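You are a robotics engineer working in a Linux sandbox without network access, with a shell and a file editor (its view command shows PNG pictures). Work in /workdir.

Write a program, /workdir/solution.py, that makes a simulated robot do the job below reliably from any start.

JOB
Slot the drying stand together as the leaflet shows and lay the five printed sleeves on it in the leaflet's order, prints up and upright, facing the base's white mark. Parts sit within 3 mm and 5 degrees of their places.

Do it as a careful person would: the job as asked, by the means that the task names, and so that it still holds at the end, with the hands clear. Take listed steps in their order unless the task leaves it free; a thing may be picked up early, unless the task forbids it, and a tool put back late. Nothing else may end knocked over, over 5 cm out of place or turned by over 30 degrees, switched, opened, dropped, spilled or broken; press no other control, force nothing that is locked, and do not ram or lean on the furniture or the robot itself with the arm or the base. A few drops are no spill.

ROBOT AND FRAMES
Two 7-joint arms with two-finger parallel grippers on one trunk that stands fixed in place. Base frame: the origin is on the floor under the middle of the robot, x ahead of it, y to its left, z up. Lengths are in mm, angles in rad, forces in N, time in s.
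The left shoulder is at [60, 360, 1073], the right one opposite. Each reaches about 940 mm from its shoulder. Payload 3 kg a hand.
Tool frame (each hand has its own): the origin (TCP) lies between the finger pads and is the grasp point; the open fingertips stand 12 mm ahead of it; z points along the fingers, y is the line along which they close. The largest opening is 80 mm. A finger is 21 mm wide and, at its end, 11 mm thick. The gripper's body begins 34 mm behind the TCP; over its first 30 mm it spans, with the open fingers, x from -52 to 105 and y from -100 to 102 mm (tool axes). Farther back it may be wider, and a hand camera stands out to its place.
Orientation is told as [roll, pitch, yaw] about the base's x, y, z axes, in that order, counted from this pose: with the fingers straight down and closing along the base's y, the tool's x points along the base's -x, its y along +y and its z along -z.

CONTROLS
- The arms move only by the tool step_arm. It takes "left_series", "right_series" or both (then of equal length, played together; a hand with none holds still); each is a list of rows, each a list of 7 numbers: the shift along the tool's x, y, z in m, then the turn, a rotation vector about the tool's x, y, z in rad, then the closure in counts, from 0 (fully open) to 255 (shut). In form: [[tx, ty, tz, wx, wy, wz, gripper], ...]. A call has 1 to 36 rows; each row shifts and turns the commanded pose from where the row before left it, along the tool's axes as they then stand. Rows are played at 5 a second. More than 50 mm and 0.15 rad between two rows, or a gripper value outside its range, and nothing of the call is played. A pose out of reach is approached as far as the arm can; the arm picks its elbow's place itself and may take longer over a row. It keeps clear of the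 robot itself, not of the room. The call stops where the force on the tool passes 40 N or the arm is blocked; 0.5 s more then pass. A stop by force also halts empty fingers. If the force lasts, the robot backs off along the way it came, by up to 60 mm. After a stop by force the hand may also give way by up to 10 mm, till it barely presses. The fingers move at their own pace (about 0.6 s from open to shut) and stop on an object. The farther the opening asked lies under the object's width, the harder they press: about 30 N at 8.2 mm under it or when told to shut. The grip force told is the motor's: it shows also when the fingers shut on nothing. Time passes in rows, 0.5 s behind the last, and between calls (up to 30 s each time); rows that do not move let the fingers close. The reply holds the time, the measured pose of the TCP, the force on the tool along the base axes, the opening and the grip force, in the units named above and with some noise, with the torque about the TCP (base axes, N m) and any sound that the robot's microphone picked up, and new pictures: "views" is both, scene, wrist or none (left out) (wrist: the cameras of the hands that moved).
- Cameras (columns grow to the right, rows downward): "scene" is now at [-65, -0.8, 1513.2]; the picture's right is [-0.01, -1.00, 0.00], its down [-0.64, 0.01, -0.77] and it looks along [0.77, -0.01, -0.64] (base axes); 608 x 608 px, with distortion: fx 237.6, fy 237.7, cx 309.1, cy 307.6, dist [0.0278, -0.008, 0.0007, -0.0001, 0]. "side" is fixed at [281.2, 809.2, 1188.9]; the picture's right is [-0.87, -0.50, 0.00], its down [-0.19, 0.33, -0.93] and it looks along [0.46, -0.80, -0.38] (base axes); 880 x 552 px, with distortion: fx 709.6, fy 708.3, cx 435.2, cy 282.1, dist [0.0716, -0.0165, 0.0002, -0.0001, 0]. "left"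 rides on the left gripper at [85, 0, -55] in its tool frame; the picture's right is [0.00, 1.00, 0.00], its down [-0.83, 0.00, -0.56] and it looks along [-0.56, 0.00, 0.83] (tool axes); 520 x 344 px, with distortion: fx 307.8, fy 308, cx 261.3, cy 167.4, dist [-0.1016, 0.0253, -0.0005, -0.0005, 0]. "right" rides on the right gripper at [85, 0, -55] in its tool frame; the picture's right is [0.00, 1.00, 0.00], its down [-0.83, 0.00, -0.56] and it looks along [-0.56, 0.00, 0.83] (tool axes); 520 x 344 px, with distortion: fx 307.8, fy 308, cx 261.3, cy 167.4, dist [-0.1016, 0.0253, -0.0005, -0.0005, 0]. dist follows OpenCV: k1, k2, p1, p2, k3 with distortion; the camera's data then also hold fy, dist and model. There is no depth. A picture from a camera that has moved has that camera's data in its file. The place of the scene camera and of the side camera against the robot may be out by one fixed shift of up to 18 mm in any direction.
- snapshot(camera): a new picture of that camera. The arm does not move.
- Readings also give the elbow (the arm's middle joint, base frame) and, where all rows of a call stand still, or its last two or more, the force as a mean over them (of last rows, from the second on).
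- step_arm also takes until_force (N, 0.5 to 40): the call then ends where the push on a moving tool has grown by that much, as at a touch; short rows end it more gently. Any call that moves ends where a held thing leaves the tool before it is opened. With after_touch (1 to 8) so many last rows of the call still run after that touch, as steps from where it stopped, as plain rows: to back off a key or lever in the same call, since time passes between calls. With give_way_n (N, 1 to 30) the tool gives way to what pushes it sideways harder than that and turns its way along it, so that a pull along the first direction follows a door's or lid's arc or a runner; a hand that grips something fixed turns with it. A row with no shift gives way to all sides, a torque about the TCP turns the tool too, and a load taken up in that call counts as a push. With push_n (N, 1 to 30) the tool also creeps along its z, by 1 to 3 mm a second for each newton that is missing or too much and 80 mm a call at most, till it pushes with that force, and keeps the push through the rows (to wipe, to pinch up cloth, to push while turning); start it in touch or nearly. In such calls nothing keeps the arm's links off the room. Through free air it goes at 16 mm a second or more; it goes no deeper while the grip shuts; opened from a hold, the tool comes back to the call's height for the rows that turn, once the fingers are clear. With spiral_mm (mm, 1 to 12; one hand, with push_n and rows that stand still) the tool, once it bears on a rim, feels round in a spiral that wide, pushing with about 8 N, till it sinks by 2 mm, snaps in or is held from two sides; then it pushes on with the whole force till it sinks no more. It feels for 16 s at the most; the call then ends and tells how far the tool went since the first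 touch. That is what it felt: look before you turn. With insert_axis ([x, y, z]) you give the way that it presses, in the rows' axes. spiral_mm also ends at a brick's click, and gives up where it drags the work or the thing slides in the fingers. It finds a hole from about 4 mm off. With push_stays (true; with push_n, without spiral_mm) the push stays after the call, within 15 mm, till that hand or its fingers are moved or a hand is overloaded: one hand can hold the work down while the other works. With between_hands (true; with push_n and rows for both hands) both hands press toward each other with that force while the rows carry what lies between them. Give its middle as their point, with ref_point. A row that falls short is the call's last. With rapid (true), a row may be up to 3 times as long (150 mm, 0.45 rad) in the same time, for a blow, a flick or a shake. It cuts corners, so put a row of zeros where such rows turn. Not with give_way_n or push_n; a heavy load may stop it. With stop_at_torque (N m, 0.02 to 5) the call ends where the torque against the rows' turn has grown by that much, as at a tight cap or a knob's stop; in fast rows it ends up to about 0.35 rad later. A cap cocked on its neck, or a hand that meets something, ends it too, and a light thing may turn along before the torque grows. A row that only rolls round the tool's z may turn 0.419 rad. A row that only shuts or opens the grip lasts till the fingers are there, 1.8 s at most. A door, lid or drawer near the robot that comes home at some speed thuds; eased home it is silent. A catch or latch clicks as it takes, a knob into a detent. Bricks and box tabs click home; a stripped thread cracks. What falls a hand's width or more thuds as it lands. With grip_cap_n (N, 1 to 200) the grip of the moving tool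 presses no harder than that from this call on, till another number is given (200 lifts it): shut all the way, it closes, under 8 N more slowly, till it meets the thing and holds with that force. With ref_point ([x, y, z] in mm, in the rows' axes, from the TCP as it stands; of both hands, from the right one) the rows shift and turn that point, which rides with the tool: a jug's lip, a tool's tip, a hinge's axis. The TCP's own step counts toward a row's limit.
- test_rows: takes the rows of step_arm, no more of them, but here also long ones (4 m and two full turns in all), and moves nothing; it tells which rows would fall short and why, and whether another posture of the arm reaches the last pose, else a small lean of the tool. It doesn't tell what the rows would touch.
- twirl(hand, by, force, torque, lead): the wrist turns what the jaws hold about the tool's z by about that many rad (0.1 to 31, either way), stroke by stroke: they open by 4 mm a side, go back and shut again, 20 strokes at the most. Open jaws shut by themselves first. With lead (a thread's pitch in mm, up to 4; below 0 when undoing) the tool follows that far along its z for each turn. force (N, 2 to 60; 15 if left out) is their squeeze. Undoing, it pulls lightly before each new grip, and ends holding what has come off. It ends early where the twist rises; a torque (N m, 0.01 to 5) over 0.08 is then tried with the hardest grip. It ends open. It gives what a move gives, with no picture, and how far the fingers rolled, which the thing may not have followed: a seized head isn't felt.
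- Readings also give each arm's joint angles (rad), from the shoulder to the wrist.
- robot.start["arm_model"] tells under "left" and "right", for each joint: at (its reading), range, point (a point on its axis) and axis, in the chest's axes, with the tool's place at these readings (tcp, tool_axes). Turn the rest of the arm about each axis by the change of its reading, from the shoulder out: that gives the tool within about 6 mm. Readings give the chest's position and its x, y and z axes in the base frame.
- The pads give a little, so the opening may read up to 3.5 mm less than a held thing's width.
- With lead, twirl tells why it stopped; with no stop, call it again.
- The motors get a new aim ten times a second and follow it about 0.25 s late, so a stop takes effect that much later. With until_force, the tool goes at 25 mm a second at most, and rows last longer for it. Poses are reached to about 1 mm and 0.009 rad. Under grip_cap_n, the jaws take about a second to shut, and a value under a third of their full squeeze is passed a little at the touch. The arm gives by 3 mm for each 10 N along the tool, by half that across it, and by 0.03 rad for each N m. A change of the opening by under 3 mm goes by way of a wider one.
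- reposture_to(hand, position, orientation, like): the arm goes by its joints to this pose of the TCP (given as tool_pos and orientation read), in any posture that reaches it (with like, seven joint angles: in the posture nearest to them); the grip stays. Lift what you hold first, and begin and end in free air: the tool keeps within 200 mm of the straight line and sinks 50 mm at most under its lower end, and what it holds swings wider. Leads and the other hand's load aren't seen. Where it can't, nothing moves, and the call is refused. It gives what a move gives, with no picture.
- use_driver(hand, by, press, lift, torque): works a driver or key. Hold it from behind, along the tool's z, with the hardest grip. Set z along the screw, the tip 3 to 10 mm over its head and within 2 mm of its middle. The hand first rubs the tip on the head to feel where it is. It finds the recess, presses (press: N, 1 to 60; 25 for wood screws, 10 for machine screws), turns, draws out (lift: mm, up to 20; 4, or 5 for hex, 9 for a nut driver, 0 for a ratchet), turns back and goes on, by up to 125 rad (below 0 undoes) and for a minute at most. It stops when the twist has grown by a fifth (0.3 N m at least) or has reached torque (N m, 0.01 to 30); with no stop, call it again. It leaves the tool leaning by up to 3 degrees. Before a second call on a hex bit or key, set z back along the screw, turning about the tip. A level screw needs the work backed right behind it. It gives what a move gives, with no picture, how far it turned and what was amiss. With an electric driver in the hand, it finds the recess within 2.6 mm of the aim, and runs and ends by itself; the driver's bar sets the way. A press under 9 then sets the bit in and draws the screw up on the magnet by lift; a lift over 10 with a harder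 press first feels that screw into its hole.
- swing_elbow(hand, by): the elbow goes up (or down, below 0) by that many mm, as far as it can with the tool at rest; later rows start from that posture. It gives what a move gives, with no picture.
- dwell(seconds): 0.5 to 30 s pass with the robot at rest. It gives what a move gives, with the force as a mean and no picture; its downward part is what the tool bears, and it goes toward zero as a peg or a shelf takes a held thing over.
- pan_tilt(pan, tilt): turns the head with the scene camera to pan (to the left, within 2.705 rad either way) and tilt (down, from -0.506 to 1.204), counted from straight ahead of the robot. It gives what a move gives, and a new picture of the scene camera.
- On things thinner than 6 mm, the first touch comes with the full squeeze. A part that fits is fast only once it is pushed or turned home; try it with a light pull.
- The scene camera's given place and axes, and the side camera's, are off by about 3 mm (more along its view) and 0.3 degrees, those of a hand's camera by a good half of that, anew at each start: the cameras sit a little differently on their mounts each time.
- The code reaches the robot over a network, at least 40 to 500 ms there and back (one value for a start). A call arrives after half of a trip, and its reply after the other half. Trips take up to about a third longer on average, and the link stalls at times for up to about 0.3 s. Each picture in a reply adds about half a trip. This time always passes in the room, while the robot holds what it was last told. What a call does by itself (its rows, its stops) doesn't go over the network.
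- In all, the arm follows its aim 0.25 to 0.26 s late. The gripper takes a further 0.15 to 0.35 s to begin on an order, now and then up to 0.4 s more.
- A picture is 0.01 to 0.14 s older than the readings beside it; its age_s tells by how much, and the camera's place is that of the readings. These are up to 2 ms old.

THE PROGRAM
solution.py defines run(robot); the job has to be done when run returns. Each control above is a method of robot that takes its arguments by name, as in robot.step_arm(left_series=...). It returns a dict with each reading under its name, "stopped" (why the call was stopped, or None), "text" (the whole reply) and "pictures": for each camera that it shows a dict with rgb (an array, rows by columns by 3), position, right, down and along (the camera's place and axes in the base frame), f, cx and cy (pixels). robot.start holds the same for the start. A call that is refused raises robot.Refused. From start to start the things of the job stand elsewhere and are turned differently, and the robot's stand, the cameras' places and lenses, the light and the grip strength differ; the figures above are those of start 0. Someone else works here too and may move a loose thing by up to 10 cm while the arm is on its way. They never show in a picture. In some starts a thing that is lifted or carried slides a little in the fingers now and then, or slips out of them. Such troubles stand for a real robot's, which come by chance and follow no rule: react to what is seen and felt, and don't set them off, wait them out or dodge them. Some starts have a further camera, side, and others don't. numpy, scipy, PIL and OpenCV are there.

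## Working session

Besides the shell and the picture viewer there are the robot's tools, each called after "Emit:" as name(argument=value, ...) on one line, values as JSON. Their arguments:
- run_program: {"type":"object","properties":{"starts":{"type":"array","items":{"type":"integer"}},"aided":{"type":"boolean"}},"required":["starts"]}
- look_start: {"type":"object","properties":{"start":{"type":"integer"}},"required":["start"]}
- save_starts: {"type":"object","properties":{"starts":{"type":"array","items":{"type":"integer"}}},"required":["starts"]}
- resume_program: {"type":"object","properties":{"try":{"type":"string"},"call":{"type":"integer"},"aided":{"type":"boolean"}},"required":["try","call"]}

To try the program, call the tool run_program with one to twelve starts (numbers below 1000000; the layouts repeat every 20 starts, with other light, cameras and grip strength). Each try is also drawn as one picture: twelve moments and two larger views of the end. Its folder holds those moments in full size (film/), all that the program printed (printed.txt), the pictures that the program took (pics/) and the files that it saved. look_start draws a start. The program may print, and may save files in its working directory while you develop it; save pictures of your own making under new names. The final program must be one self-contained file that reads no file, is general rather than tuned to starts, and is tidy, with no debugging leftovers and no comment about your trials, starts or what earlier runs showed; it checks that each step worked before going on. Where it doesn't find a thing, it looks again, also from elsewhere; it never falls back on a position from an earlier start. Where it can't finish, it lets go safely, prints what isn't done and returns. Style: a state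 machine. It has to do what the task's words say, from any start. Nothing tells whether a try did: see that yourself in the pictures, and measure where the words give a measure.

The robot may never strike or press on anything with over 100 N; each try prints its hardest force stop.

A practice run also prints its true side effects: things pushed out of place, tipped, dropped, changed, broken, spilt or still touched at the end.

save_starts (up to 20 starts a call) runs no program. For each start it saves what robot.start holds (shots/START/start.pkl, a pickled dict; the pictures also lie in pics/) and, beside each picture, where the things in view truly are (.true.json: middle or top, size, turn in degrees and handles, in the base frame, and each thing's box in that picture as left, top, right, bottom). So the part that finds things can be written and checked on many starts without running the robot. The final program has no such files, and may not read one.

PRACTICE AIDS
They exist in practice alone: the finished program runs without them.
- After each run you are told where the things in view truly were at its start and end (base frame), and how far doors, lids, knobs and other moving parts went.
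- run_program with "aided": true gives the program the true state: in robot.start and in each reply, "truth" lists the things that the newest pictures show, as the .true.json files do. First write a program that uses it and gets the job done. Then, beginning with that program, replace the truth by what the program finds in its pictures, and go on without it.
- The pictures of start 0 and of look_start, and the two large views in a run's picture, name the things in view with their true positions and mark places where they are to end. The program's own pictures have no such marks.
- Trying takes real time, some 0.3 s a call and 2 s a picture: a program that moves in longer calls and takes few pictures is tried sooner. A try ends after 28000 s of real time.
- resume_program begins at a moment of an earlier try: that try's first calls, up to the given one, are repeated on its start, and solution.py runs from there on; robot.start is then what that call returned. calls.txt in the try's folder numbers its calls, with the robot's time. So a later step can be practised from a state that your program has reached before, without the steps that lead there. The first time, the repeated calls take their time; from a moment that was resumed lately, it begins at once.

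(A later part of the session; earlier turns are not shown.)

```bash
cd /workdir && cat src/h_job.py | sed -n 1,330p
```

```text
# ---------------------------------------------------------------------------- the job

State = Enum("State", "SURVEY CALIBRATE READ CHOOSE FIND PLAN DRAW SHOVE PICK CARRY ALIGN SEAT CHECK PUT_BACK REVIEW "
                      "RECOVER LEAVE DONE")
PATIENCE = 12


class Job:
    """Each state is a method that does its step, checks it and returns the next state."""

    def __init__(self, robot):
        self.bench = Bench(robot)
        self.places = []
        self.part = self.route = self.push = None
        self.origin = None    # the tool pose at which the part in hand can be put back
        self.astray = None    # the part that has just got away and is still to be sought
        self.drawn = 0.0      # how far the stand has been drawn toward the robot
        self.to_draw = 0.0    # how far it is to be drawn next

    def run(self):
        state = State.SURVEY
        while state is not State.DONE:
            debug.state(self, state)  # dbg
            try:
                state = getattr(self, state.name.lower())()
            except (Setback, self.bench.robot.Refused) as setback:
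                self.count_setback(f"{state.name.lower()}: {setback}")
                state = State.DONE if state is State.LEAVE else State.RECOVER
            if self.bench.setbacks >= PATIENCE and state in (State.RECOVER, State.PUT_BACK, State.SHOVE):
                print("too many setbacks in a row")
                state = State.LEAVE
        missing = [place.name for place in self.places if place.part is None] if self.places else ["everything"]
        print("not done: " + ", ".join(missing) if missing else "all done")

    def count_setback(self, what):
        print(what)
        debug.say("SETBACK", what)  # dbg
        self.bench.setbacks += 1

    @property
    def step(self):
        """The empty places of the leaflet's first unfinished step."""
        empty = [place for place in self.places if place.part is None]
        return [place for place in empty if place.name == empty[0].name]

    @property
    def goal(self):
        """Where the part is to be let go."""
        return self.bench.base.pose @ self.route.goal

    def tool_over_goal(self, height):
        return raised(self.goal, height) @ inverse(self.route.hand.hold)

    def lose(self, part, *spots):
        self.bench.lose(part, *spots)
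        self.astray = part

    def survey(self):
        for attempt in range(len(HEAD_LOOKS)):
            view = self.bench.overview(attempt)
            if self.bench.spot_base(view) and self.bench.spot_leaflet(view):
                return State.READ if self.places else State.CALIBRATE
        raise Setback("the base and the leaflet are not to be seen")

    def calibrate(self):
        if not self.bench.calibrate():
            raise Setback("the hands' views of the base do not agree")
        return State.READ

    def read(self):
        order = self.bench.read_leaflet()
        if not order:
            raise Setback("the leaflet cannot be read")
        self.places, self.bench.setbacks = slat_places() + sleeve_places(order), 0
        return State.CHOOSE

    def choose(self):
        """Ticks off what sits in its place and turns to the next step."""
        bench = self.bench
        for place, part in itertools.product(self.step, list(bench.loose)):
            if place.takes(bench.base, part):
                part.pose, place.part, self.bench.setbacks = place.nearest_pose(bench.base, part), part, 0
                bench.bumps, bench.shoves = [], []
                bench.loose.remove(part)
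                bench.fixed.append(part)
                if part.name in SLATS and self.step and self.step[0].shape is SLEEVE:
                    self.to_draw = -self.drawn
                return State.CHOOSE
        if self.to_draw:
            return State.DRAW
        if not self.step:
            return State.REVIEW
        return State.PLAN if not self.astray and self.waiting() else State.FIND

    def waiting(self):
        return [part for part in self.bench.loose if part.name == self.step[0].name]

    def find(self):
        """Seeks what has got away where it may have come to lie, then all over the bench."""
        bench, name, astray = self.bench, self.step[0].name, self.astray
        for part, spot in [entry for entry in bench.lost if entry[0] is astray or entry[0].name == name][:5]:
            self.part = bench.seek(part, spot)
            if self.part:
                break
        self.astray = None
        if self.waiting():
            return State.CHOOSE
        for spot in bench.hints(name, bench.overview()):
            found = bench.inspect(name, spot)
            middle = np.mean([part.middle for part in found] or [spot], axis=0)
            if np.linalg.norm(middle - spot) > 50:
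                bench.inspect(name, middle)
            if self.waiting():
                return State.CHOOSE
        raise Setback(f"no {name} is to be seen")

    def plan(self):
        bench, vary = self.bench, 8 * self.bench.setbacks
        if self.part not in self.waiting():
            self.part = min(self.waiting(), key=lambda part: np.linalg.norm(part.middle - bench.base.middle))
        part = self.part
        miss = self.step[0].miss(bench.base, part)
        if part.shape is SLEEVE and np.linalg.norm(miss[1:3]) < 2 and np.linalg.norm(miss[3:]) < 0.07:
            self.push = plan_shove(bench, part, -miss[0] * unit(part.pose[:3, 0] * [1, 1, 0]))
            if self.push and self.bench.setbacks < 4:
                return State.SHOVE
        route = first_in_reach(bench, part, routes(bench, part, self.step, vary))
        if route:
            self.route = route
            return State.PICK
        if all(hand.load is None for hand in bench.hands):
            self.to_draw = needed_draw(bench, part, self.step, 8 + vary / 2)
            if self.to_draw:
                return State.DRAW
            self.push = plan_clearing(bench, part, self.step, vary)
            if self.push:
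                return State.SHOVE
        raise Setback(f"the {part.name} cannot be taken to its place")

    def draw(self):
        """Pulls the stand by one of its slats: nearer if a place is out of reach, and back when the slats are in."""
        bench, way = self.bench, np.array([-self.to_draw, 0.0, 0.0])
        option = plan_draw(bench, way)
        if option is None:
            self.to_draw = 0.0
            raise Setback("the stand cannot be drawn")
        hand, part, grip = option
        debug.say("draw", self.to_draw, hand.name, part.name, debug.ps(part.pose), grip.tool[:3, 3])  # dbg
        hand.width = grip.width
        bench.travel(hand, part.pose @ grip.tool @ shift(z=-80))
        if not bench.follow_stand([bench.look(hand)]):
            raise Setback("the stand is not to be made out")
        if not hand.close_in(part, grip):
            raise Setback(f"the fingers have met something beside the {part.name}")
        hand.jaws(0)
        start, self.to_draw = hand.tool, 0.0
        for _ in range(4):
            if not hand.feel(shift(*way) @ start, 25, stride=5):
                break
        self.drawn += start[0, 3] - hand.tool[0, 3]
        bench.move_stand(shift(hand.tool[0, 3] - start[0, 3]) @ bench.base.pose)
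        hand.jaws(grip.width + 4)
        hand.move(hand.aim @ shift(z=-30), stride=10)
        if not bench.follow_stand(bench.views_of(bench.base.middle, 2)):
            raise Setback("the stand is not to be made out")
        return State.CHOOSE

    def shove(self):
        hand, part, tool, way, on_top = self.push
        debug.say("shove", hand.name, part.name, way.round(1), debug.ps(tool), on_top)  # dbg
        hand.width = 0
        self.count_setback(f"shove: the {part.name} has to be moved")
        self.bench.travel(hand, raised(tool, 35))
        self.bench.shoves.append((part.middle, way))
        self.lose(part, part.middle + way)
        hand.settle(raised(tool, 25), within=1.5)
        if on_top:
            if not hand.feel(raised(tool, -12), 3):
                raise Setback(f"the {part.name} is not under the fingers")
            hand.play(hand.path([shift(*way) @ hand.aim], 3), push_n=4, insert_axis=list(-hand.aim[2, :3]))
        else:
            if hand.feel(tool, 3):
                hand.move(raised(hand.aim, 1.5))
            hand.feel(shift(*way) @ hand.aim, 4, stride=5)
            hand.move(shift(*-4 * unit(way)) @ hand.aim)
        hand.move(raised(hand.aim, 35), stride=10)
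        part.pose = shift(*way) @ part.pose
        return State.FIND

    def pick(self):
        bench, part, (hand, grip, _, _) = self.bench, self.part, self.route
        giver = bench.other(hand) if bench.other(hand).load is part else None
        hand.width = grip.width
        if giver:
            hand.fly([part.pose @ grip.tool @ shift(z=-140)])
        bench.travel(hand, part.pose @ grip.tool @ shift(z=-60))
        view = bench.look(hand)
        debug.show("pick", [view], [part], bench.besides(part))  # dbg
        if giver and not bench.measure_hold(giver, [view, bench.look(giver)]):
            raise Setback(f"the {part.name} is not to be made out in the fingers")
        if giver and apart(hand.tool, part.pose @ grip.tool)[1] > 1:
            self.count_setback(f"pick: the {part.name} is the other way round")
            return State.PLAN
        if not giver and not bench.refit([view], part, [1, 1, 0.5, 0.01, 0.003, 0.01]):
            self.lose(part)
            raise Setback(f"the {part.name} is not where it was")
        if not hand.close_in(part, grip):
            if not giver:
                bench.bumps += [Body("bump", BUMP, finger.pose) for finger in gripper(hand.tool, hand.opening)[:2]]
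                self.lose(part)
            raise Setback(f"the fingers have met something beside the {part.name}")
        hand.grasp(part, grip)
        if not hand.holding:
            raise Setback(f"the fingers have missed the {part.name}")
        if giver:
            self.origin = pose(self.tool_over_goal(0)[:3, :3], self.origin[:3, 3] + 40 * UP)
            giver.release(giver.opening + 12)
            giver.move(giver.aim @ shift(z=-30), giver.aim @ shift(z=-130), stride=15)
        else:
            self.origin = hand.aim
            hand.move(raised(hand.aim, 25), stride=8)
        return State.CARRY

    def carry(self):
        """Takes the part over its goal, and the other hand to where it can watch."""
        bench, (hand, _, place, _) = self.bench, self.route
        debug.flip(self)  # dbg
        tools = [self.tool_over_goal(height) for height in ((0, 110, place.depth + HOVER) if place else (0,))]
        bench.travel(hand, tools[-1])
        watcher = bench.other(hand)
        watcher.width = 80
        options = plan_watch(bench, hand, tools)
        for tool in options[bench.setbacks:] + options[:bench.setbacks]:
            stations = bench.route(watcher, tool)
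            if not bench.crowded(watcher, stations) and watcher.can_follow(stations):
                watcher.fly(stations)
                break
        return State.ALIGN

    def align(self):
        bench, part, hand = self.bench, self.part, self.route.hand
        views = [bench.look(bench.other(hand)), bench.look(hand)]
        debug.dump("align", views, part=part)  # dbg
        if not hand.holding or not bench.measure_hold(hand, views):
            raise Setback(f"the {part.name} is not to be made out in the fingers")
        if self.route.place is None:
            debug.show("offer", views, [part], bench.besides(part))  # dbg
            return State.PLAN
        before = bench.base.pose
        if not bench.follow_stand(views):
            raise Setback("the base is not to be made out")
        debug.show("align", views, [part, bench.base], bench.besides(part))  # dbg
        self.route = self.route._replace(goal=roomy_goal(bench, hand, self.route.place))
        debug.say("goal tilt", debug.ps(self.goal))  # dbg
        pitch = to_twist(hand.hold @ self.route.grip.held)[4]
        if (abs(pitch) > 0.16 or hand.slack(self.tool_over_goal(0)) < -5) and hand.reaches(self.origin):
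            self.count_setback(f"align: the {part.name} cannot be seated with this grip")
            return State.PUT_BACK
        return State.SEAT if apart(before, bench.base.pose)[0] < 8 else State.CARRY

    def seat(self):
        part, (hand, grip, place, _) = self.part, self.route
        if hand.feel(self.tool_over_goal(place.depth + 4), 5, stride=5):
            raise Setback(f"the {part.name} has met something above its place")
        hand.settle(self.tool_over_goal(place.depth + 3), within=0.8)
        debug.say("over", debug.tw(inverse(self.goal) @ part.pose))  # dbg
        if part.shape is SLEEVE:
            if not hand.feel(self.tool_over_goal(3.5), 4):
                hand.settle(self.tool_over_goal(3.5), within=0.8)
                hand.feel(self.tool_over_goal(0.3), 4)
        else:
            hand.feel(self.tool_over_goal(-2.5), 8)
            if part.pose[2, 3] - self.goal[2, 3] > 3 and hand.holding:
                debug.say("before spiral", debug.tw(inverse(self.goal) @ part.pose))  # dbg
                hand.play([hand.aim] * 4, push_n=10, spiral_mm=2.5, insert_axis=list(-hand.aim[2, :3]))
        debug.say("down", debug.tw(inverse(self.goal) @ part.pose))  # dbg
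        if part.pose[2, 3] - self.goal[2, 3] > 3 and hand.holding:
            raise Setback(f"the {part.name} does not go in")
        hand.release(grip.span + (9 if part.shape is SLEEVE else 6))
        hand.move(hand.aim @ shift(z=-25), stride=10)
        return State.CHECK

    def check(self):
        bench, part, (hand, _, place, _) = self.bench, self.part, self.route
        hand.width = 80
        hand.move(raised(hand.aim, 85))
        views = [bench.look(bench.other(hand)), bench.look(hand)]
        starts = [place.nearest_pose(bench.base, part), part.pose, part.pose @ HALF_TURN]
        part.pose = starts[0]
        bench.follow_stand(views)
        debug.dump("check", views, part=part)  # dbg
        found, share = best_fit(views, part, starts, [3, 3, 3, 0.05, 0.03, 0.03], bench.besides(part),
                                reaches=(5, 4, 3, 2, 2))
        part.pose = found.pose
        debug.say("check", part.name, debug.tw(from_twist(place.miss(bench.base, part))), round(share, 2))  # dbg
        debug.show("check", views, [part, bench.base], bench.things)  # dbg
        if share < 0.6 or not place.takes(bench.base, part) or other_ink(views, part, bench.besides(part)):
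            self.lose(part)
            raise Setback(f"the {part.name} is not seen to sit in its place")
        return State.CHOOSE

    def put_back(self):
        """Sets a part that sits badly in the fingers down where it came from, so that it can be taken anew."""
        hand = max(self.bench.hands, key=lambda hand: hand.holding)
        self.bench.travel(hand, raised(self.origin, 55))
        hand.feel(self.origin, 4, stride=5)
        hand.let_go()
        self.lose(self.part)
        return State.CHOOSE

    def review(self):
        """Looks over the guards and the sleeves, which rest on all the other parts, and takes up what has come out."""
        bench = self.bench
        views = bench.views_of(bench.level(bench.base.middle, 45)[:3, 3], 3)
        if not bench.follow_stand(views):
            raise Setback("the stand is not to be made out")
        debug.dump("review", views)  # dbg
        for place in [place for place in self.places if place.shape in (GUARD, SLEEVE)]:
            part = place.part
            found, share = best_fit(views, part, [part.pose], [2, 2, 2, 0.03, 0.02, 0.02], bench.besides(part))
            debug.say("review", part.name, debug.tw(from_twist(place.miss(bench.base, found))), round(share, 2), round(agreement(views, found, bench.besides(part))[1]))  # dbg
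            if gone(views, found, bench.besides(part)) or (share > 0.7 and not place.takes(bench.base, found)):
                bench.fixed.remove(part)
                place.part = None
                self.lose(part)
                raise Setback(f"the {part.name} has come out of its place")
        return State.LEAVE

    def recover(self):
        """Backs the hands away from the work and takes the job up where it can go on."""
```

```bash
cd /workdir && sed -n 330,400p src/h_job.py; cat src/g_plan.py
```

```text
        """Backs the hands away from the work and takes the job up where it can go on."""
        bench, part = self.bench, self.part
        holder = next((hand for hand in bench.hands if hand.holding), None)
        for hand in bench.hands:
            if hand is not holder:
                if hand.load is not None and holder is None and part in bench.loose:
                    # A fall is noticed a little late, so the part lies rather back along its way.
                    back = (self.origin[:3, 3] if self.origin is not None else part.middle) - part.middle
                    ways = np.outer(np.minimum((100, 260, -30), np.linalg.norm(back)), unit(back))
                    self.lose(part, *(part.middle + ways))
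                hand.let_go()
        if holder is None:
            return State.CHOOSE if self.places else State.SURVEY
        if holder is not self.route.hand:
            self.route = Plan(holder, None, None, inverse(bench.base.pose) @ part.pose)
        else:
            holder.play(holder.path([raised(holder.aim, 30)], 10))
        bench.park(bench.other(holder))
        return State.PUT_BACK if bench.setbacks % 3 == 0 and holder.reaches(self.origin) else State.CARRY

    def leave(self):
        """Puts a part that is still held back where it came from, or down where it is, and takes the hands away."""
        bench = self.bench
        for hand in sorted(bench.hands, key=lambda hand: hand.holding):
            with contextlib.suppress(Setback):
                if hand.holding and hand.reaches(self.origin):
                    self.put_back()
            if hand.holding:
                hand.feel(raised(hand.aim, bench.table - hand.aim[2, 3]), 4, stride=5)
            hand.let_go()
        for hand in bench.hands:
            with contextlib.suppress(Setback):
                bench.park(hand)
        return State.DONE


def run(robot):
    debug.begin(robot)  # dbg
    Job(robot).run()
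# ---------------------------------------------------------------------------- planning

# A grip: the tool's pose in the part's frame before and after the fingers shut, the part's width between them,
# their opening on the way in, and how far they reach over the part.
Grip = namedtuple("Grip", "cost tool held span width overlap")
# A plan: the goal is where the part is let go, in the base's frame.  With no place, it is held out for the other hand.
Plan = namedtuple("Plan", "hand grip place goal")
# A shove: shut fingers at the tool pose move the part by a way, pressing on top of it or pushing from behind.
Shove = namedtuple("Shove", "hand part tool way on_top")
LAYING_TILTS = np.radians([8, 11, 14, 17, 20])
HOVER = 30.0


class Place:
    """Where a part belongs: its possible poses in the base's frame, and how far it sinks in on its way there."""

    def __init__(self, name, poses, depth):
        self.name, self.poses, self.depth = name, poses, depth
        self.shape, self.part = SLATS.get(name, SLEEVE), None

    def nearest_pose(self, base, part):
        return min((base.pose @ goal for goal in self.poses), key=lambda goal: apart(goal, part.pose)[1])

    def miss(self, base, part):
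        """How far a part is off this place, along and about its own axes."""
        middle = shift(*part.shape.middle)
        return to_twist(inverse(self.nearest_pose(base, part) @ middle) @ part.pose @ middle)

    def takes(self, base, part):
        miss = self.miss(base, part)
        return part.name == self.name and np.linalg.norm(miss[:3]) < 2.2 and np.linalg.norm(miss[3:]) < 0.07


def slat_places():
    steps = (("bearer", [shift(0, y, -TAB_DEPTH) for y in SLOTS], TAB_DEPTH),
             ("rail", [shift(x, 0, 8) @ turn("z", np.pi / 2) for x in (-70, 70)], 28.0),
             ("guard", [shift(x, 0, 8) @ turn("z", np.pi / 2) for x in (-133, 133)], 28.0))
    return [Place(name, [spot] if name == "rail" else [spot, spot @ HALF_TURN], depth)
            for name, spots, depth in steps for spot in spots]


def sleeve_places(order):
    return [Place(name, [shift(0, valley, 8 + VALLEY_HEIGHT) @ turn("x", SLOPE) @ shift(y=SLEEVE.high[1])], 22.0)
            for name, valley in zip(order, VALLEYS)]


def let_go_pose(goal, shape, tilt=LAYING_TILTS[0]):
    """Where a part is let go.  A sleeve is held a little flatter than its slope, which keeps the palm off the stand."""
    if shape is not SLEEVE:
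        return goal
    edge = shift(y=SLEEVE.high[1])
    return goal @ shift(y=0.7) @ edge @ turn("x", -tilt) @ inverse(edge)


def roomy_goal(bench, hand, place):
    """The goal that leaves the palm room over the stand, for a part as it really sits in the fingers."""
    def room(goal):
        palm = gripper(bench.base.pose @ goal @ inverse(hand.hold), hand.opening)[2:]
        return min(gap(palm, bench.besides(hand.load)), 3)

    seat = inverse(bench.base.pose) @ place.nearest_pose(bench.base, hand.load)
    return max((let_go_pose(seat, place.shape, tilt) for tilt in LAYING_TILTS), key=room)


def grip_sites(shape, face):
    """Yields where the fingers can take a shape from a face, counted in quarter turns from its top: a frame on its
    surface, the width and height of what comes between them, and the depths that the TCP may go to."""
    if shape is SLEEVE:
        for x in (0, 16, -15, 31, -30, 46, -45):
            yield (OVERTURN if face else np.eye(4)) @ shift(x, 0, 3), 44.0, 3.0, (-1.5, -4, -7.5)
    elif face:
        for x in (72, -78, 126, -126, 22, -28) if shape is RAIL else (48, -48, 80, -80, 115, -115):
            bottom, top = shape.section(x, 16)
            frame = shift(x, face * SLAT_THICKNESS / 2, (bottom + top) / 2) @ turn("x", -face * np.pi / 2)
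            yield frame, top - bottom, SLAT_THICKNESS, (0, -4.5, -7)
    else:
        for x in VALLEYS[:-1] - 17 if shape is RAIL else range(-75, 76, 15):
            yield shift(x, 0, shape.section(x, 16)[1]), SLAT_THICKNESS, 24.0, (10, 7, 4, 0)


@functools.lru_cache(None)
def rolled_grips(shape, face, roll):
    """The grips on a shape with the hand rolled about its length by so many degrees."""
    found, sine, cosine = [], np.sin(np.radians(abs(roll))), np.cos(np.radians(roll))
    for site, span, height, depths in grip_sites(shape, face):
        rights_it = span < height
        for depth, tilt, flip in itertools.product(depths, range(-35, 36, 7), (0, np.pi)):
            overlap = 12 + depth - (0 if rights_it else span / 2 * sine)
            stance = turn("y", np.radians(tilt)) @ turn("z", flip) @ FINGERS_DOWN
            tool = site @ shift(z=-depth) @ turn("x", np.radians(roll)) @ stance
            # A sleeve is best taken with a ring of its print under the hand's camera.
            off_centre = abs(site[0, 3] - (16 if shape is SLEEVE and tool[0, 0] > 0 else 0))
            if overlap > 3 and (rights_it or max(abs(roll), abs(tilt) - 5) <= 16):
                cost = 0.4 * off_centre + abs(tilt) + (1.5 if rights_it else 3) * abs(roll) - 2 * depth
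                found.append(Grip(cost, tool, site @ shift(z=-depth) @ stance if rights_it else tool, span,
                                  span * cosine + height * sine + (6 if rights_it else 9), overlap))
    return found


def grips(part, overturned=False, askew=True):
    """The ways to take a part: a slat by its faces, or edgewise if it lies flat; a sleeve by its long edges.

    A sleeve is taken askew only as far as it lies askew, for it tends to roll on between the fingers.
    """
    face = (2 if part.shape is SLEEVE else np.sign(part.pose[2, 1])) * overturned
    if not askew:
        return rolled_grips(part.shape, face, 0)
    upright = np.degrees(np.arctan2(*(part.pose @ turn("x", -face * np.pi / 2))[2, 1:3] * [-1, 1]))
    rolls = [0, upright / 2, upright] + ([upright / 4] if part.shape is SLEEVE else [-8, 8])
    return [grip for roll in np.unique(4 * np.round(np.clip(rolls, -24, 24) / 4))
            for grip in rolled_grips(part.shape, face, roll) if part.pose[2, :3] @ grip.tool[:3, 2] < -0.45]


def fits_in(bench, hand, tool, width, part):
    """Whether the hand has room at a pose, where only its fingers may touch the part or the table."""
    solids = gripper(tool, width)
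    lowest = [solid.points[:, 2].min() - bench.table for solid in solids]
    return (min(lowest[:2]) > -2 and min(lowest[2:]) > 22 and gap(solids[2:], [part]) > 2
            and gap(solids, bench.besides(part) + bench.bumps) > 1.2 and bench.roomy(hand, tool, tool[:3, 3]))


def takes_hold(bench, hand, part, grip):
    """Whether the hand has room for a grip and the fingers can shut with nothing else between them."""
    tool, others = part.pose @ grip.tool, bench.besides(part)
    righted = part.at(raised(tool @ inverse(grip.held), 10))
    return (fits_in(bench, hand, tool, grip.width, part) and gap(gripper(tool, grip.span)[:2], others) > 0
            and (np.allclose(grip.tool, grip.held) or gap([righted], others) > -1))


def may_fit(bench, part, choice):
    """A quick test of many grips at once, on a few points of the hand; it rules out most that do not fit."""
    solids = gripper(np.eye(4), 0)
    probes = np.vstack([solid.points[::11] for solid in solids])
    sides = np.concatenate([np.sign(solid.middle[1].round()) * np.ones(len(solid.points[::11])) for solid in solids])
    points = np.array([apply(part.pose @ grip.tool, probes + np.outer(sides, [0, grip.width / 2, 0]))
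                       for grip in choice])
    clearance = [points[..., 2] - bench.table + np.where(sides, 2, -22)]
    clearance += [thing.distance(points) for thing in bench.besides(part) if thing.distance(part.middle) < 200]
    return np.min(clearance, axis=(0, 2)) > 0


def lets_go(bench, tool, grip, part):
    """Whether the hand has room to open at a pose."""
    return gap(gripper(tool, grip.span + 9), bench.besides(part)) > 1.2


def leeway(hand, tool):
    """The arm's slack at a pose and on the way down to it."""
    return min(hand.slack(tool), hand.slack(raised(tool, 110)))


def strain(hand, tools):
    """A cost for poses near the limits of the arm; infinite beyond them."""
    slack = min(leeway(hand, tool) for tool in tools)
    spins = [abs(hand.attitude(tool)[0] + hand.side * np.pi / 4) for tool in tools]
    return 0.3 * max(30 - slack, 0) + sum(spins) if slack > 0 else np.inf


def takings(bench, hand, part, choice, vary, useful=lambda grip: True):
    """Yields the grips with which a hand can get at a part, the best first; vary shuffles that order somewhat."""
    ranked = sorted(((grip.cost + vary * np.random.rand(), grip) for grip in choice), key=lambda entry: entry[0])
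    for first in range(0, len(ranked), 60):
        batch = ranked[first:first + 60]
        batch = [(cost + strain(hand, [part.pose @ grip.tool]), grip)
                 for cost, grip in itertools.compress(batch, may_fit(bench, part, [grip for _, grip in batch]))
                 if hand.slack(part.pose @ grip.tool) > 0 and useful(grip)]
        for cost, grip in sorted(batch, key=lambda entry: entry[0]):
            if np.isfinite(cost) and takes_hold(bench, hand, part, grip):
                yield grip


def deliveries(bench, hand, part, place, giver=(), vary=0):
    """Yields the plans by which a hand takes a part to a place; giver: the solids of a hand that holds it out."""
    def useful(grip):
        return any(hand.slack(rest @ grip.held) > 0 for rest in rests)

    goals = [let_go_pose(goal, part.shape) for goal in place.poses]
    rests = [bench.base.pose @ goal for goal in goals]
    for grip in takings(bench, hand, part, grips(part, askew=not giver), vary, useful):
        solids = gripper(part.pose @ grip.tool, grip.width)
        if gap(solids, giver) > 12 and gap(solids[2:3], giver[2:3]) > 28:
            for cost, index in sorted((strain(hand, [rest @ grip.held]), index) for index, rest in enumerate(rests)):
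                tool = rests[index] @ grip.held
                if np.isfinite(cost) and hand.reaches(tool) and lets_go(bench, tool, grip, part):
                    yield Plan(hand, grip, place, goals[index])


def offers(bench, hand, part, grip):
    """Yields poses in which a hand may hold a part out: a slat upright, a sleeve with its print to the other hand."""
    stances = ([(90, spin, 240) for spin in (60, 75, 45, 240, 90, 0)] if part.shape is SLEEVE
               else [(lean, spin, 175) for lean in (45, 60) for spin in (0, 180)])
    for lean, spin, height in stances:
        frame = bench.level(bench.base.middle, height) @ turn("x", -hand.side * np.radians(lean))
        turned = frame @ turn("z", hand.side * np.radians(spin)) @ FINGERS_DOWN @ inverse(grip.held)
        offer = pose(turned[:3, :3], frame[:3, 3]) @ shift(*-part.shape.middle)
        if (part.shape is SLEEVE or offer[2, 2] > 0) and hand.reaches(offer @ grip.held):
            yield offer


def passes(bench, hand, part, places, vary=0):
    """Yields the plans by which a hand takes a part that lies overturned and holds it out for the other hand."""
    def taken_over(offer, giver):
        before, part.pose = part.pose, offer
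        works = any(next(deliveries(bench, bench.other(hand), part, place, giver), None) for place in places)
        part.pose = before
        return works

    for grip in itertools.islice(takings(bench, hand, part, grips(part, overturned=True), vary), 12):
        for offer in offers(bench, hand, part, grip):
            # A sleeve's back does not tell which way round its print is.
            ways = [offer, offer @ HALF_TURN] if part.shape is SLEEVE else [offer]
            if all(taken_over(way, gripper(offer @ grip.held, grip.width + 8)) for way in ways):
                yield Plan(hand, grip, None, inverse(bench.base.pose) @ offer)


def routes(bench, part, places, vary):
    """Yields the plans that bring a part to one of these places; each hand leaves the other's best place for last."""
    giver = next((hand for hand in bench.hands if hand.load is part), None)
    hands = [bench.other(giver)] if giver else bench.nearest_first(part.middle)
    solids = gripper(giver.tool, giver.opening + 9) if giver else []
    for hand in hands:
        for place in sorted(places, key=lambda place: -np.linalg.norm(
                place.nearest_pose(bench.base, part)[:3, 3] - bench.other(hand).shoulder)):
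            yield from itertools.islice(deliveries(bench, hand, part, place, solids, vary), 8)
    if not giver:
        for hand in hands:
            yield from itertools.islice(passes(bench, hand, part, places, vary), 8)


def first_in_reach(bench, part, plans):
    """The first of these plans that the arm confirms it can follow."""
    for plan in plans:
        ends = part.pose @ plan.grip.tool, bench.base.pose @ plan.goal @ plan.grip.held
        stations = [raised(tool, by) for tool in ends for by in (110, 0, 110)]
        if bench.other(plan.hand).load is part:
            bench.park(plan.hand)
            stations = [ends[0] @ shift(z=-140), ends[0]]
        bench.park(bench.other(plan.hand))
        if plan.hand.can_follow(stations):
            debug.say("plan", part.name, plan.hand.name, "pass" if plan.place is None else "", "grip", plan.grip.tool[:3, 3].round(1), plan.grip.tool[:3, :3][:, [0, 2]].T.round(2).tolist(), round(plan.grip.width), "slack", [round(plan.hand.slack(t)) for t in ends])  # dbg
            return plan
    return None


def plan_watch(bench, hand, tools):
    """Poses from which the other hand sees this one's part well while it works at the given poses, the best first."""
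    watcher, options = bench.other(hand), []
    target = raised(tools[0] @ hand.hold, 20) @ shift(*hand.load.shape.middle)
    enough = (0, 0.1, 0.75) if hand.load.shape is SLEEVE else (0, 0.5, 0)
    busy = np.vstack([hand.balls(tool) for tool in tools])
    for azimuth, elevation, distance in itertools.product(range(-180, 180, 15), (32, 42, 55), (260, 310, 380)):
        tool = vantage(target[:3, 3], np.radians(azimuth), np.radians(elevation), distance)
        if bench.roomy(watcher, tool, target[:3, 3]) and ball_gap(watcher.balls(tool), busy) > 45:
            squareness = np.minimum(np.abs((tool @ CAMERA)[:3, 2] @ tools[0][:3, :3]), enough).sum()
            options.append((distance / 400 - 3 * squareness + apart(tool, watcher.home)[0] / 500, tool))
    return [tool for _, tool in sorted(options, key=lambda option: option[0])]


def shove_spots(part, way):
    """Yields where the fingertips can bear on a part: a cost, the spot, and whether it is on top of the part."""
    frame = shift(*part.middle) @ turn("z", np.arctan2(way[1], way[0]))
    points = apply(inverse(frame), part.points)
    if part.shape is not SLEEVE:
        ends = points[:, 1].min() - 3, points[:, 1].max() + 3
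        for aside, depth in itertools.product((0, -8, 8, -16, 16, *ends), (18, 7)):
            lane = points[np.abs(points[:, 1] - aside) < 8]
            if len(lane):
                level = max(lane[lane[:, 0] < lane[:, 0].min() + 30, 2].max() - depth, lane[:, 2].min() + 2.5)
                behind = np.min(lane[:, 0] - 0.5 * np.maximum(lane[:, 2] - level, 0)) - 17
                yield abs(aside) - depth, apply(frame, [behind, aside, level]), False
    if abs(part.pose[2, 2 if part.shape is SLEEVE else 1]) > 0.6:
        for x in (0, -50, 50, -100, 100):
            column = apply(part.pose, part.shape.middle + [x, 0, 0]) + np.outer(np.arange(0, 40, 0.5), UP)
            yield 20 + abs(x), column[np.argmax(part.distance(column) > 0)], True


def plan_shove(bench, part, way):
    """How shut fingers best move a part by a horizontal way, or None."""
    options, forward = [], np.arctan2(way[1], way[0])
    for (cost, spot, on_top), hand, lean, spin in itertools.product(
            shove_spots(part, way), bench.hands, (0, 15, 30), np.radians(range(0, 360, 45))):
        leaning = turn("z", hand.bearing(spot)) @ turn("y", -np.radians(lean)) @ turn("z", -hand.bearing(spot))
        tool = shift(*spot) @ leaning @ turn("z", forward + spin) @ FINGERS_DOWN @ shift(z=-12)
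        stroke = way if on_top else way + 8 * unit(way)
        effort = cost + lean + strain(hand, [tool, shift(*stroke) @ tool])
        options.append((effort, Shove(hand, part, tool, stroke, on_top)))
    for cost, shove in sorted(options, key=lambda option: option[0]):
        tools = [shift(*shove.way * share) @ shove.tool for share in (0, 0.25, 0.5, 0.75, 1)]
        lift = 3 if shove.on_top else 0
        if np.isfinite(cost) and all(fits_in(bench, shove.hand, raised(tool, lift), 0, part) for tool in tools):
            bench.park(bench.other(shove.hand))
            if shove.hand.can_follow([raised(tools[0], 110), tools[0], tools[-1]]):
                return shove
    return None


def handiness(bench, part):
    """How well a part lies within the reach of either arm, up to a comfortable margin."""
    return min(max(leeway(hand, shift(*part.middle) @ FINGERS_DOWN) for hand in bench.hands), 30)


def plan_clearing(bench, part, places, vary):
    """A shove that brings a part to where a hand can take it, or first gets another part out of its way.

    If no shove is sure to do that, the one is made that gives the part the most room.
    """
    start, along, doubtful = part.pose, unit(part.pose[:3, 0] * [1, 1, 0]), []
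    futile = [unit(way) for spot, way in bench.shoves if np.linalg.norm(spot - part.middle) < 10]
    ways = [length * way for way in (along, -along, np.cross(along, UP), -np.cross(along, UP))
            if all(way @ tried < 0.8 for tried in futile) for length in (30, 50, 70, 95)]
    for way in sorted(ways, key=lambda way: np.linalg.norm(way) + 0.3 * way[0] + vary * np.random.rand()):
        swept = [part.at(shift(*way * share + 1.5 * UP) @ start) for share in (0.33, 0.67, 1)]
        struck = [thing for thing in bench.besides(part) if gap(swept, [thing]) < min(gap([part], [thing]), 0) - 0.8]
        toward_edge = swept[-1].middle[0] < min(part.middle[0] - 10, bench.base.middle[0] - 100)
        if (toward_edge or handiness(bench, swept[-1]) < handiness(bench, part) - 5
                or any(thing not in bench.loose or thing.shape is not SLEEVE for thing in struck)):
            continue
        # The part is tried out at its new place, with what lies in its way moved along.
        for body in [part] + struck:
            body.pose = shift(*way) @ body.pose
        works = next(routes(bench, part, places, 0), None)
        for body in [part] + struck:
            body.pose = shift(*-way) @ body.pose
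        foremost = max([part] + struck, key=lambda body: body.middle @ way)
        shove = works and plan_shove(bench, foremost, way)
        if shove:
            return shove
        if not works:
            doubtful.append((gap(swept[-1:], bench.besides(part)) + handiness(bench, swept[-1]), foremost, way))
    doubtful.sort(key=lambda option: -(option[0] // 10))
    return next(filter(None, (plan_shove(bench, body, way) for _, body, way in doubtful)), None)


def needed_draw(bench, part, places, slack):
    """How far the stand has to come toward the robot for a part to reach one of these places with some slack."""
    hand = bench.nearest_first(part.middle)[0]
    options = [(bench.base.pose @ let_go_pose(goal, part.shape) @ grip.held, grip) for grip in grips(part, askew=False)
               if leeway(hand, part.pose @ grip.tool) > 0 for place in places for goal in place.poses]
    tools = [tool for tool, grip in sorted(options, key=lambda option: -leeway(hand, option[0]))[:60]
             if takes_hold(bench, hand, part, grip) and lets_go(bench, tool, grip, part)]
    return next((draw for draw in range(0, 120, 4)
                 if any(leeway(hand, shift(-draw) @ tool) > slack for tool in tools)), 0)


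def plan_draw(bench, way):
    """The hand, the seated slat and the grip by which the stand is pulled along a way without turning, or None."""
    options = []
    for hand, part in itertools.product(bench.hands, [part for part in bench.fixed if part.name in SLATS]):
        for grip in itertools.islice(takings(bench, hand, part, grips(part, askew=False), 0), 4):
            tool = part.pose @ grip.tool
            lever = abs(np.cross(unit(way), tool[:3, 3] - bench.base.middle)[2])
            options.append((lever + grip.cost + strain(hand, [tool, shift(*way) @ tool]), hand, part, grip))
    cost, *best = min(options, key=lambda option: option[0], default=[np.inf])
    return best if np.isfinite(cost) else None
```

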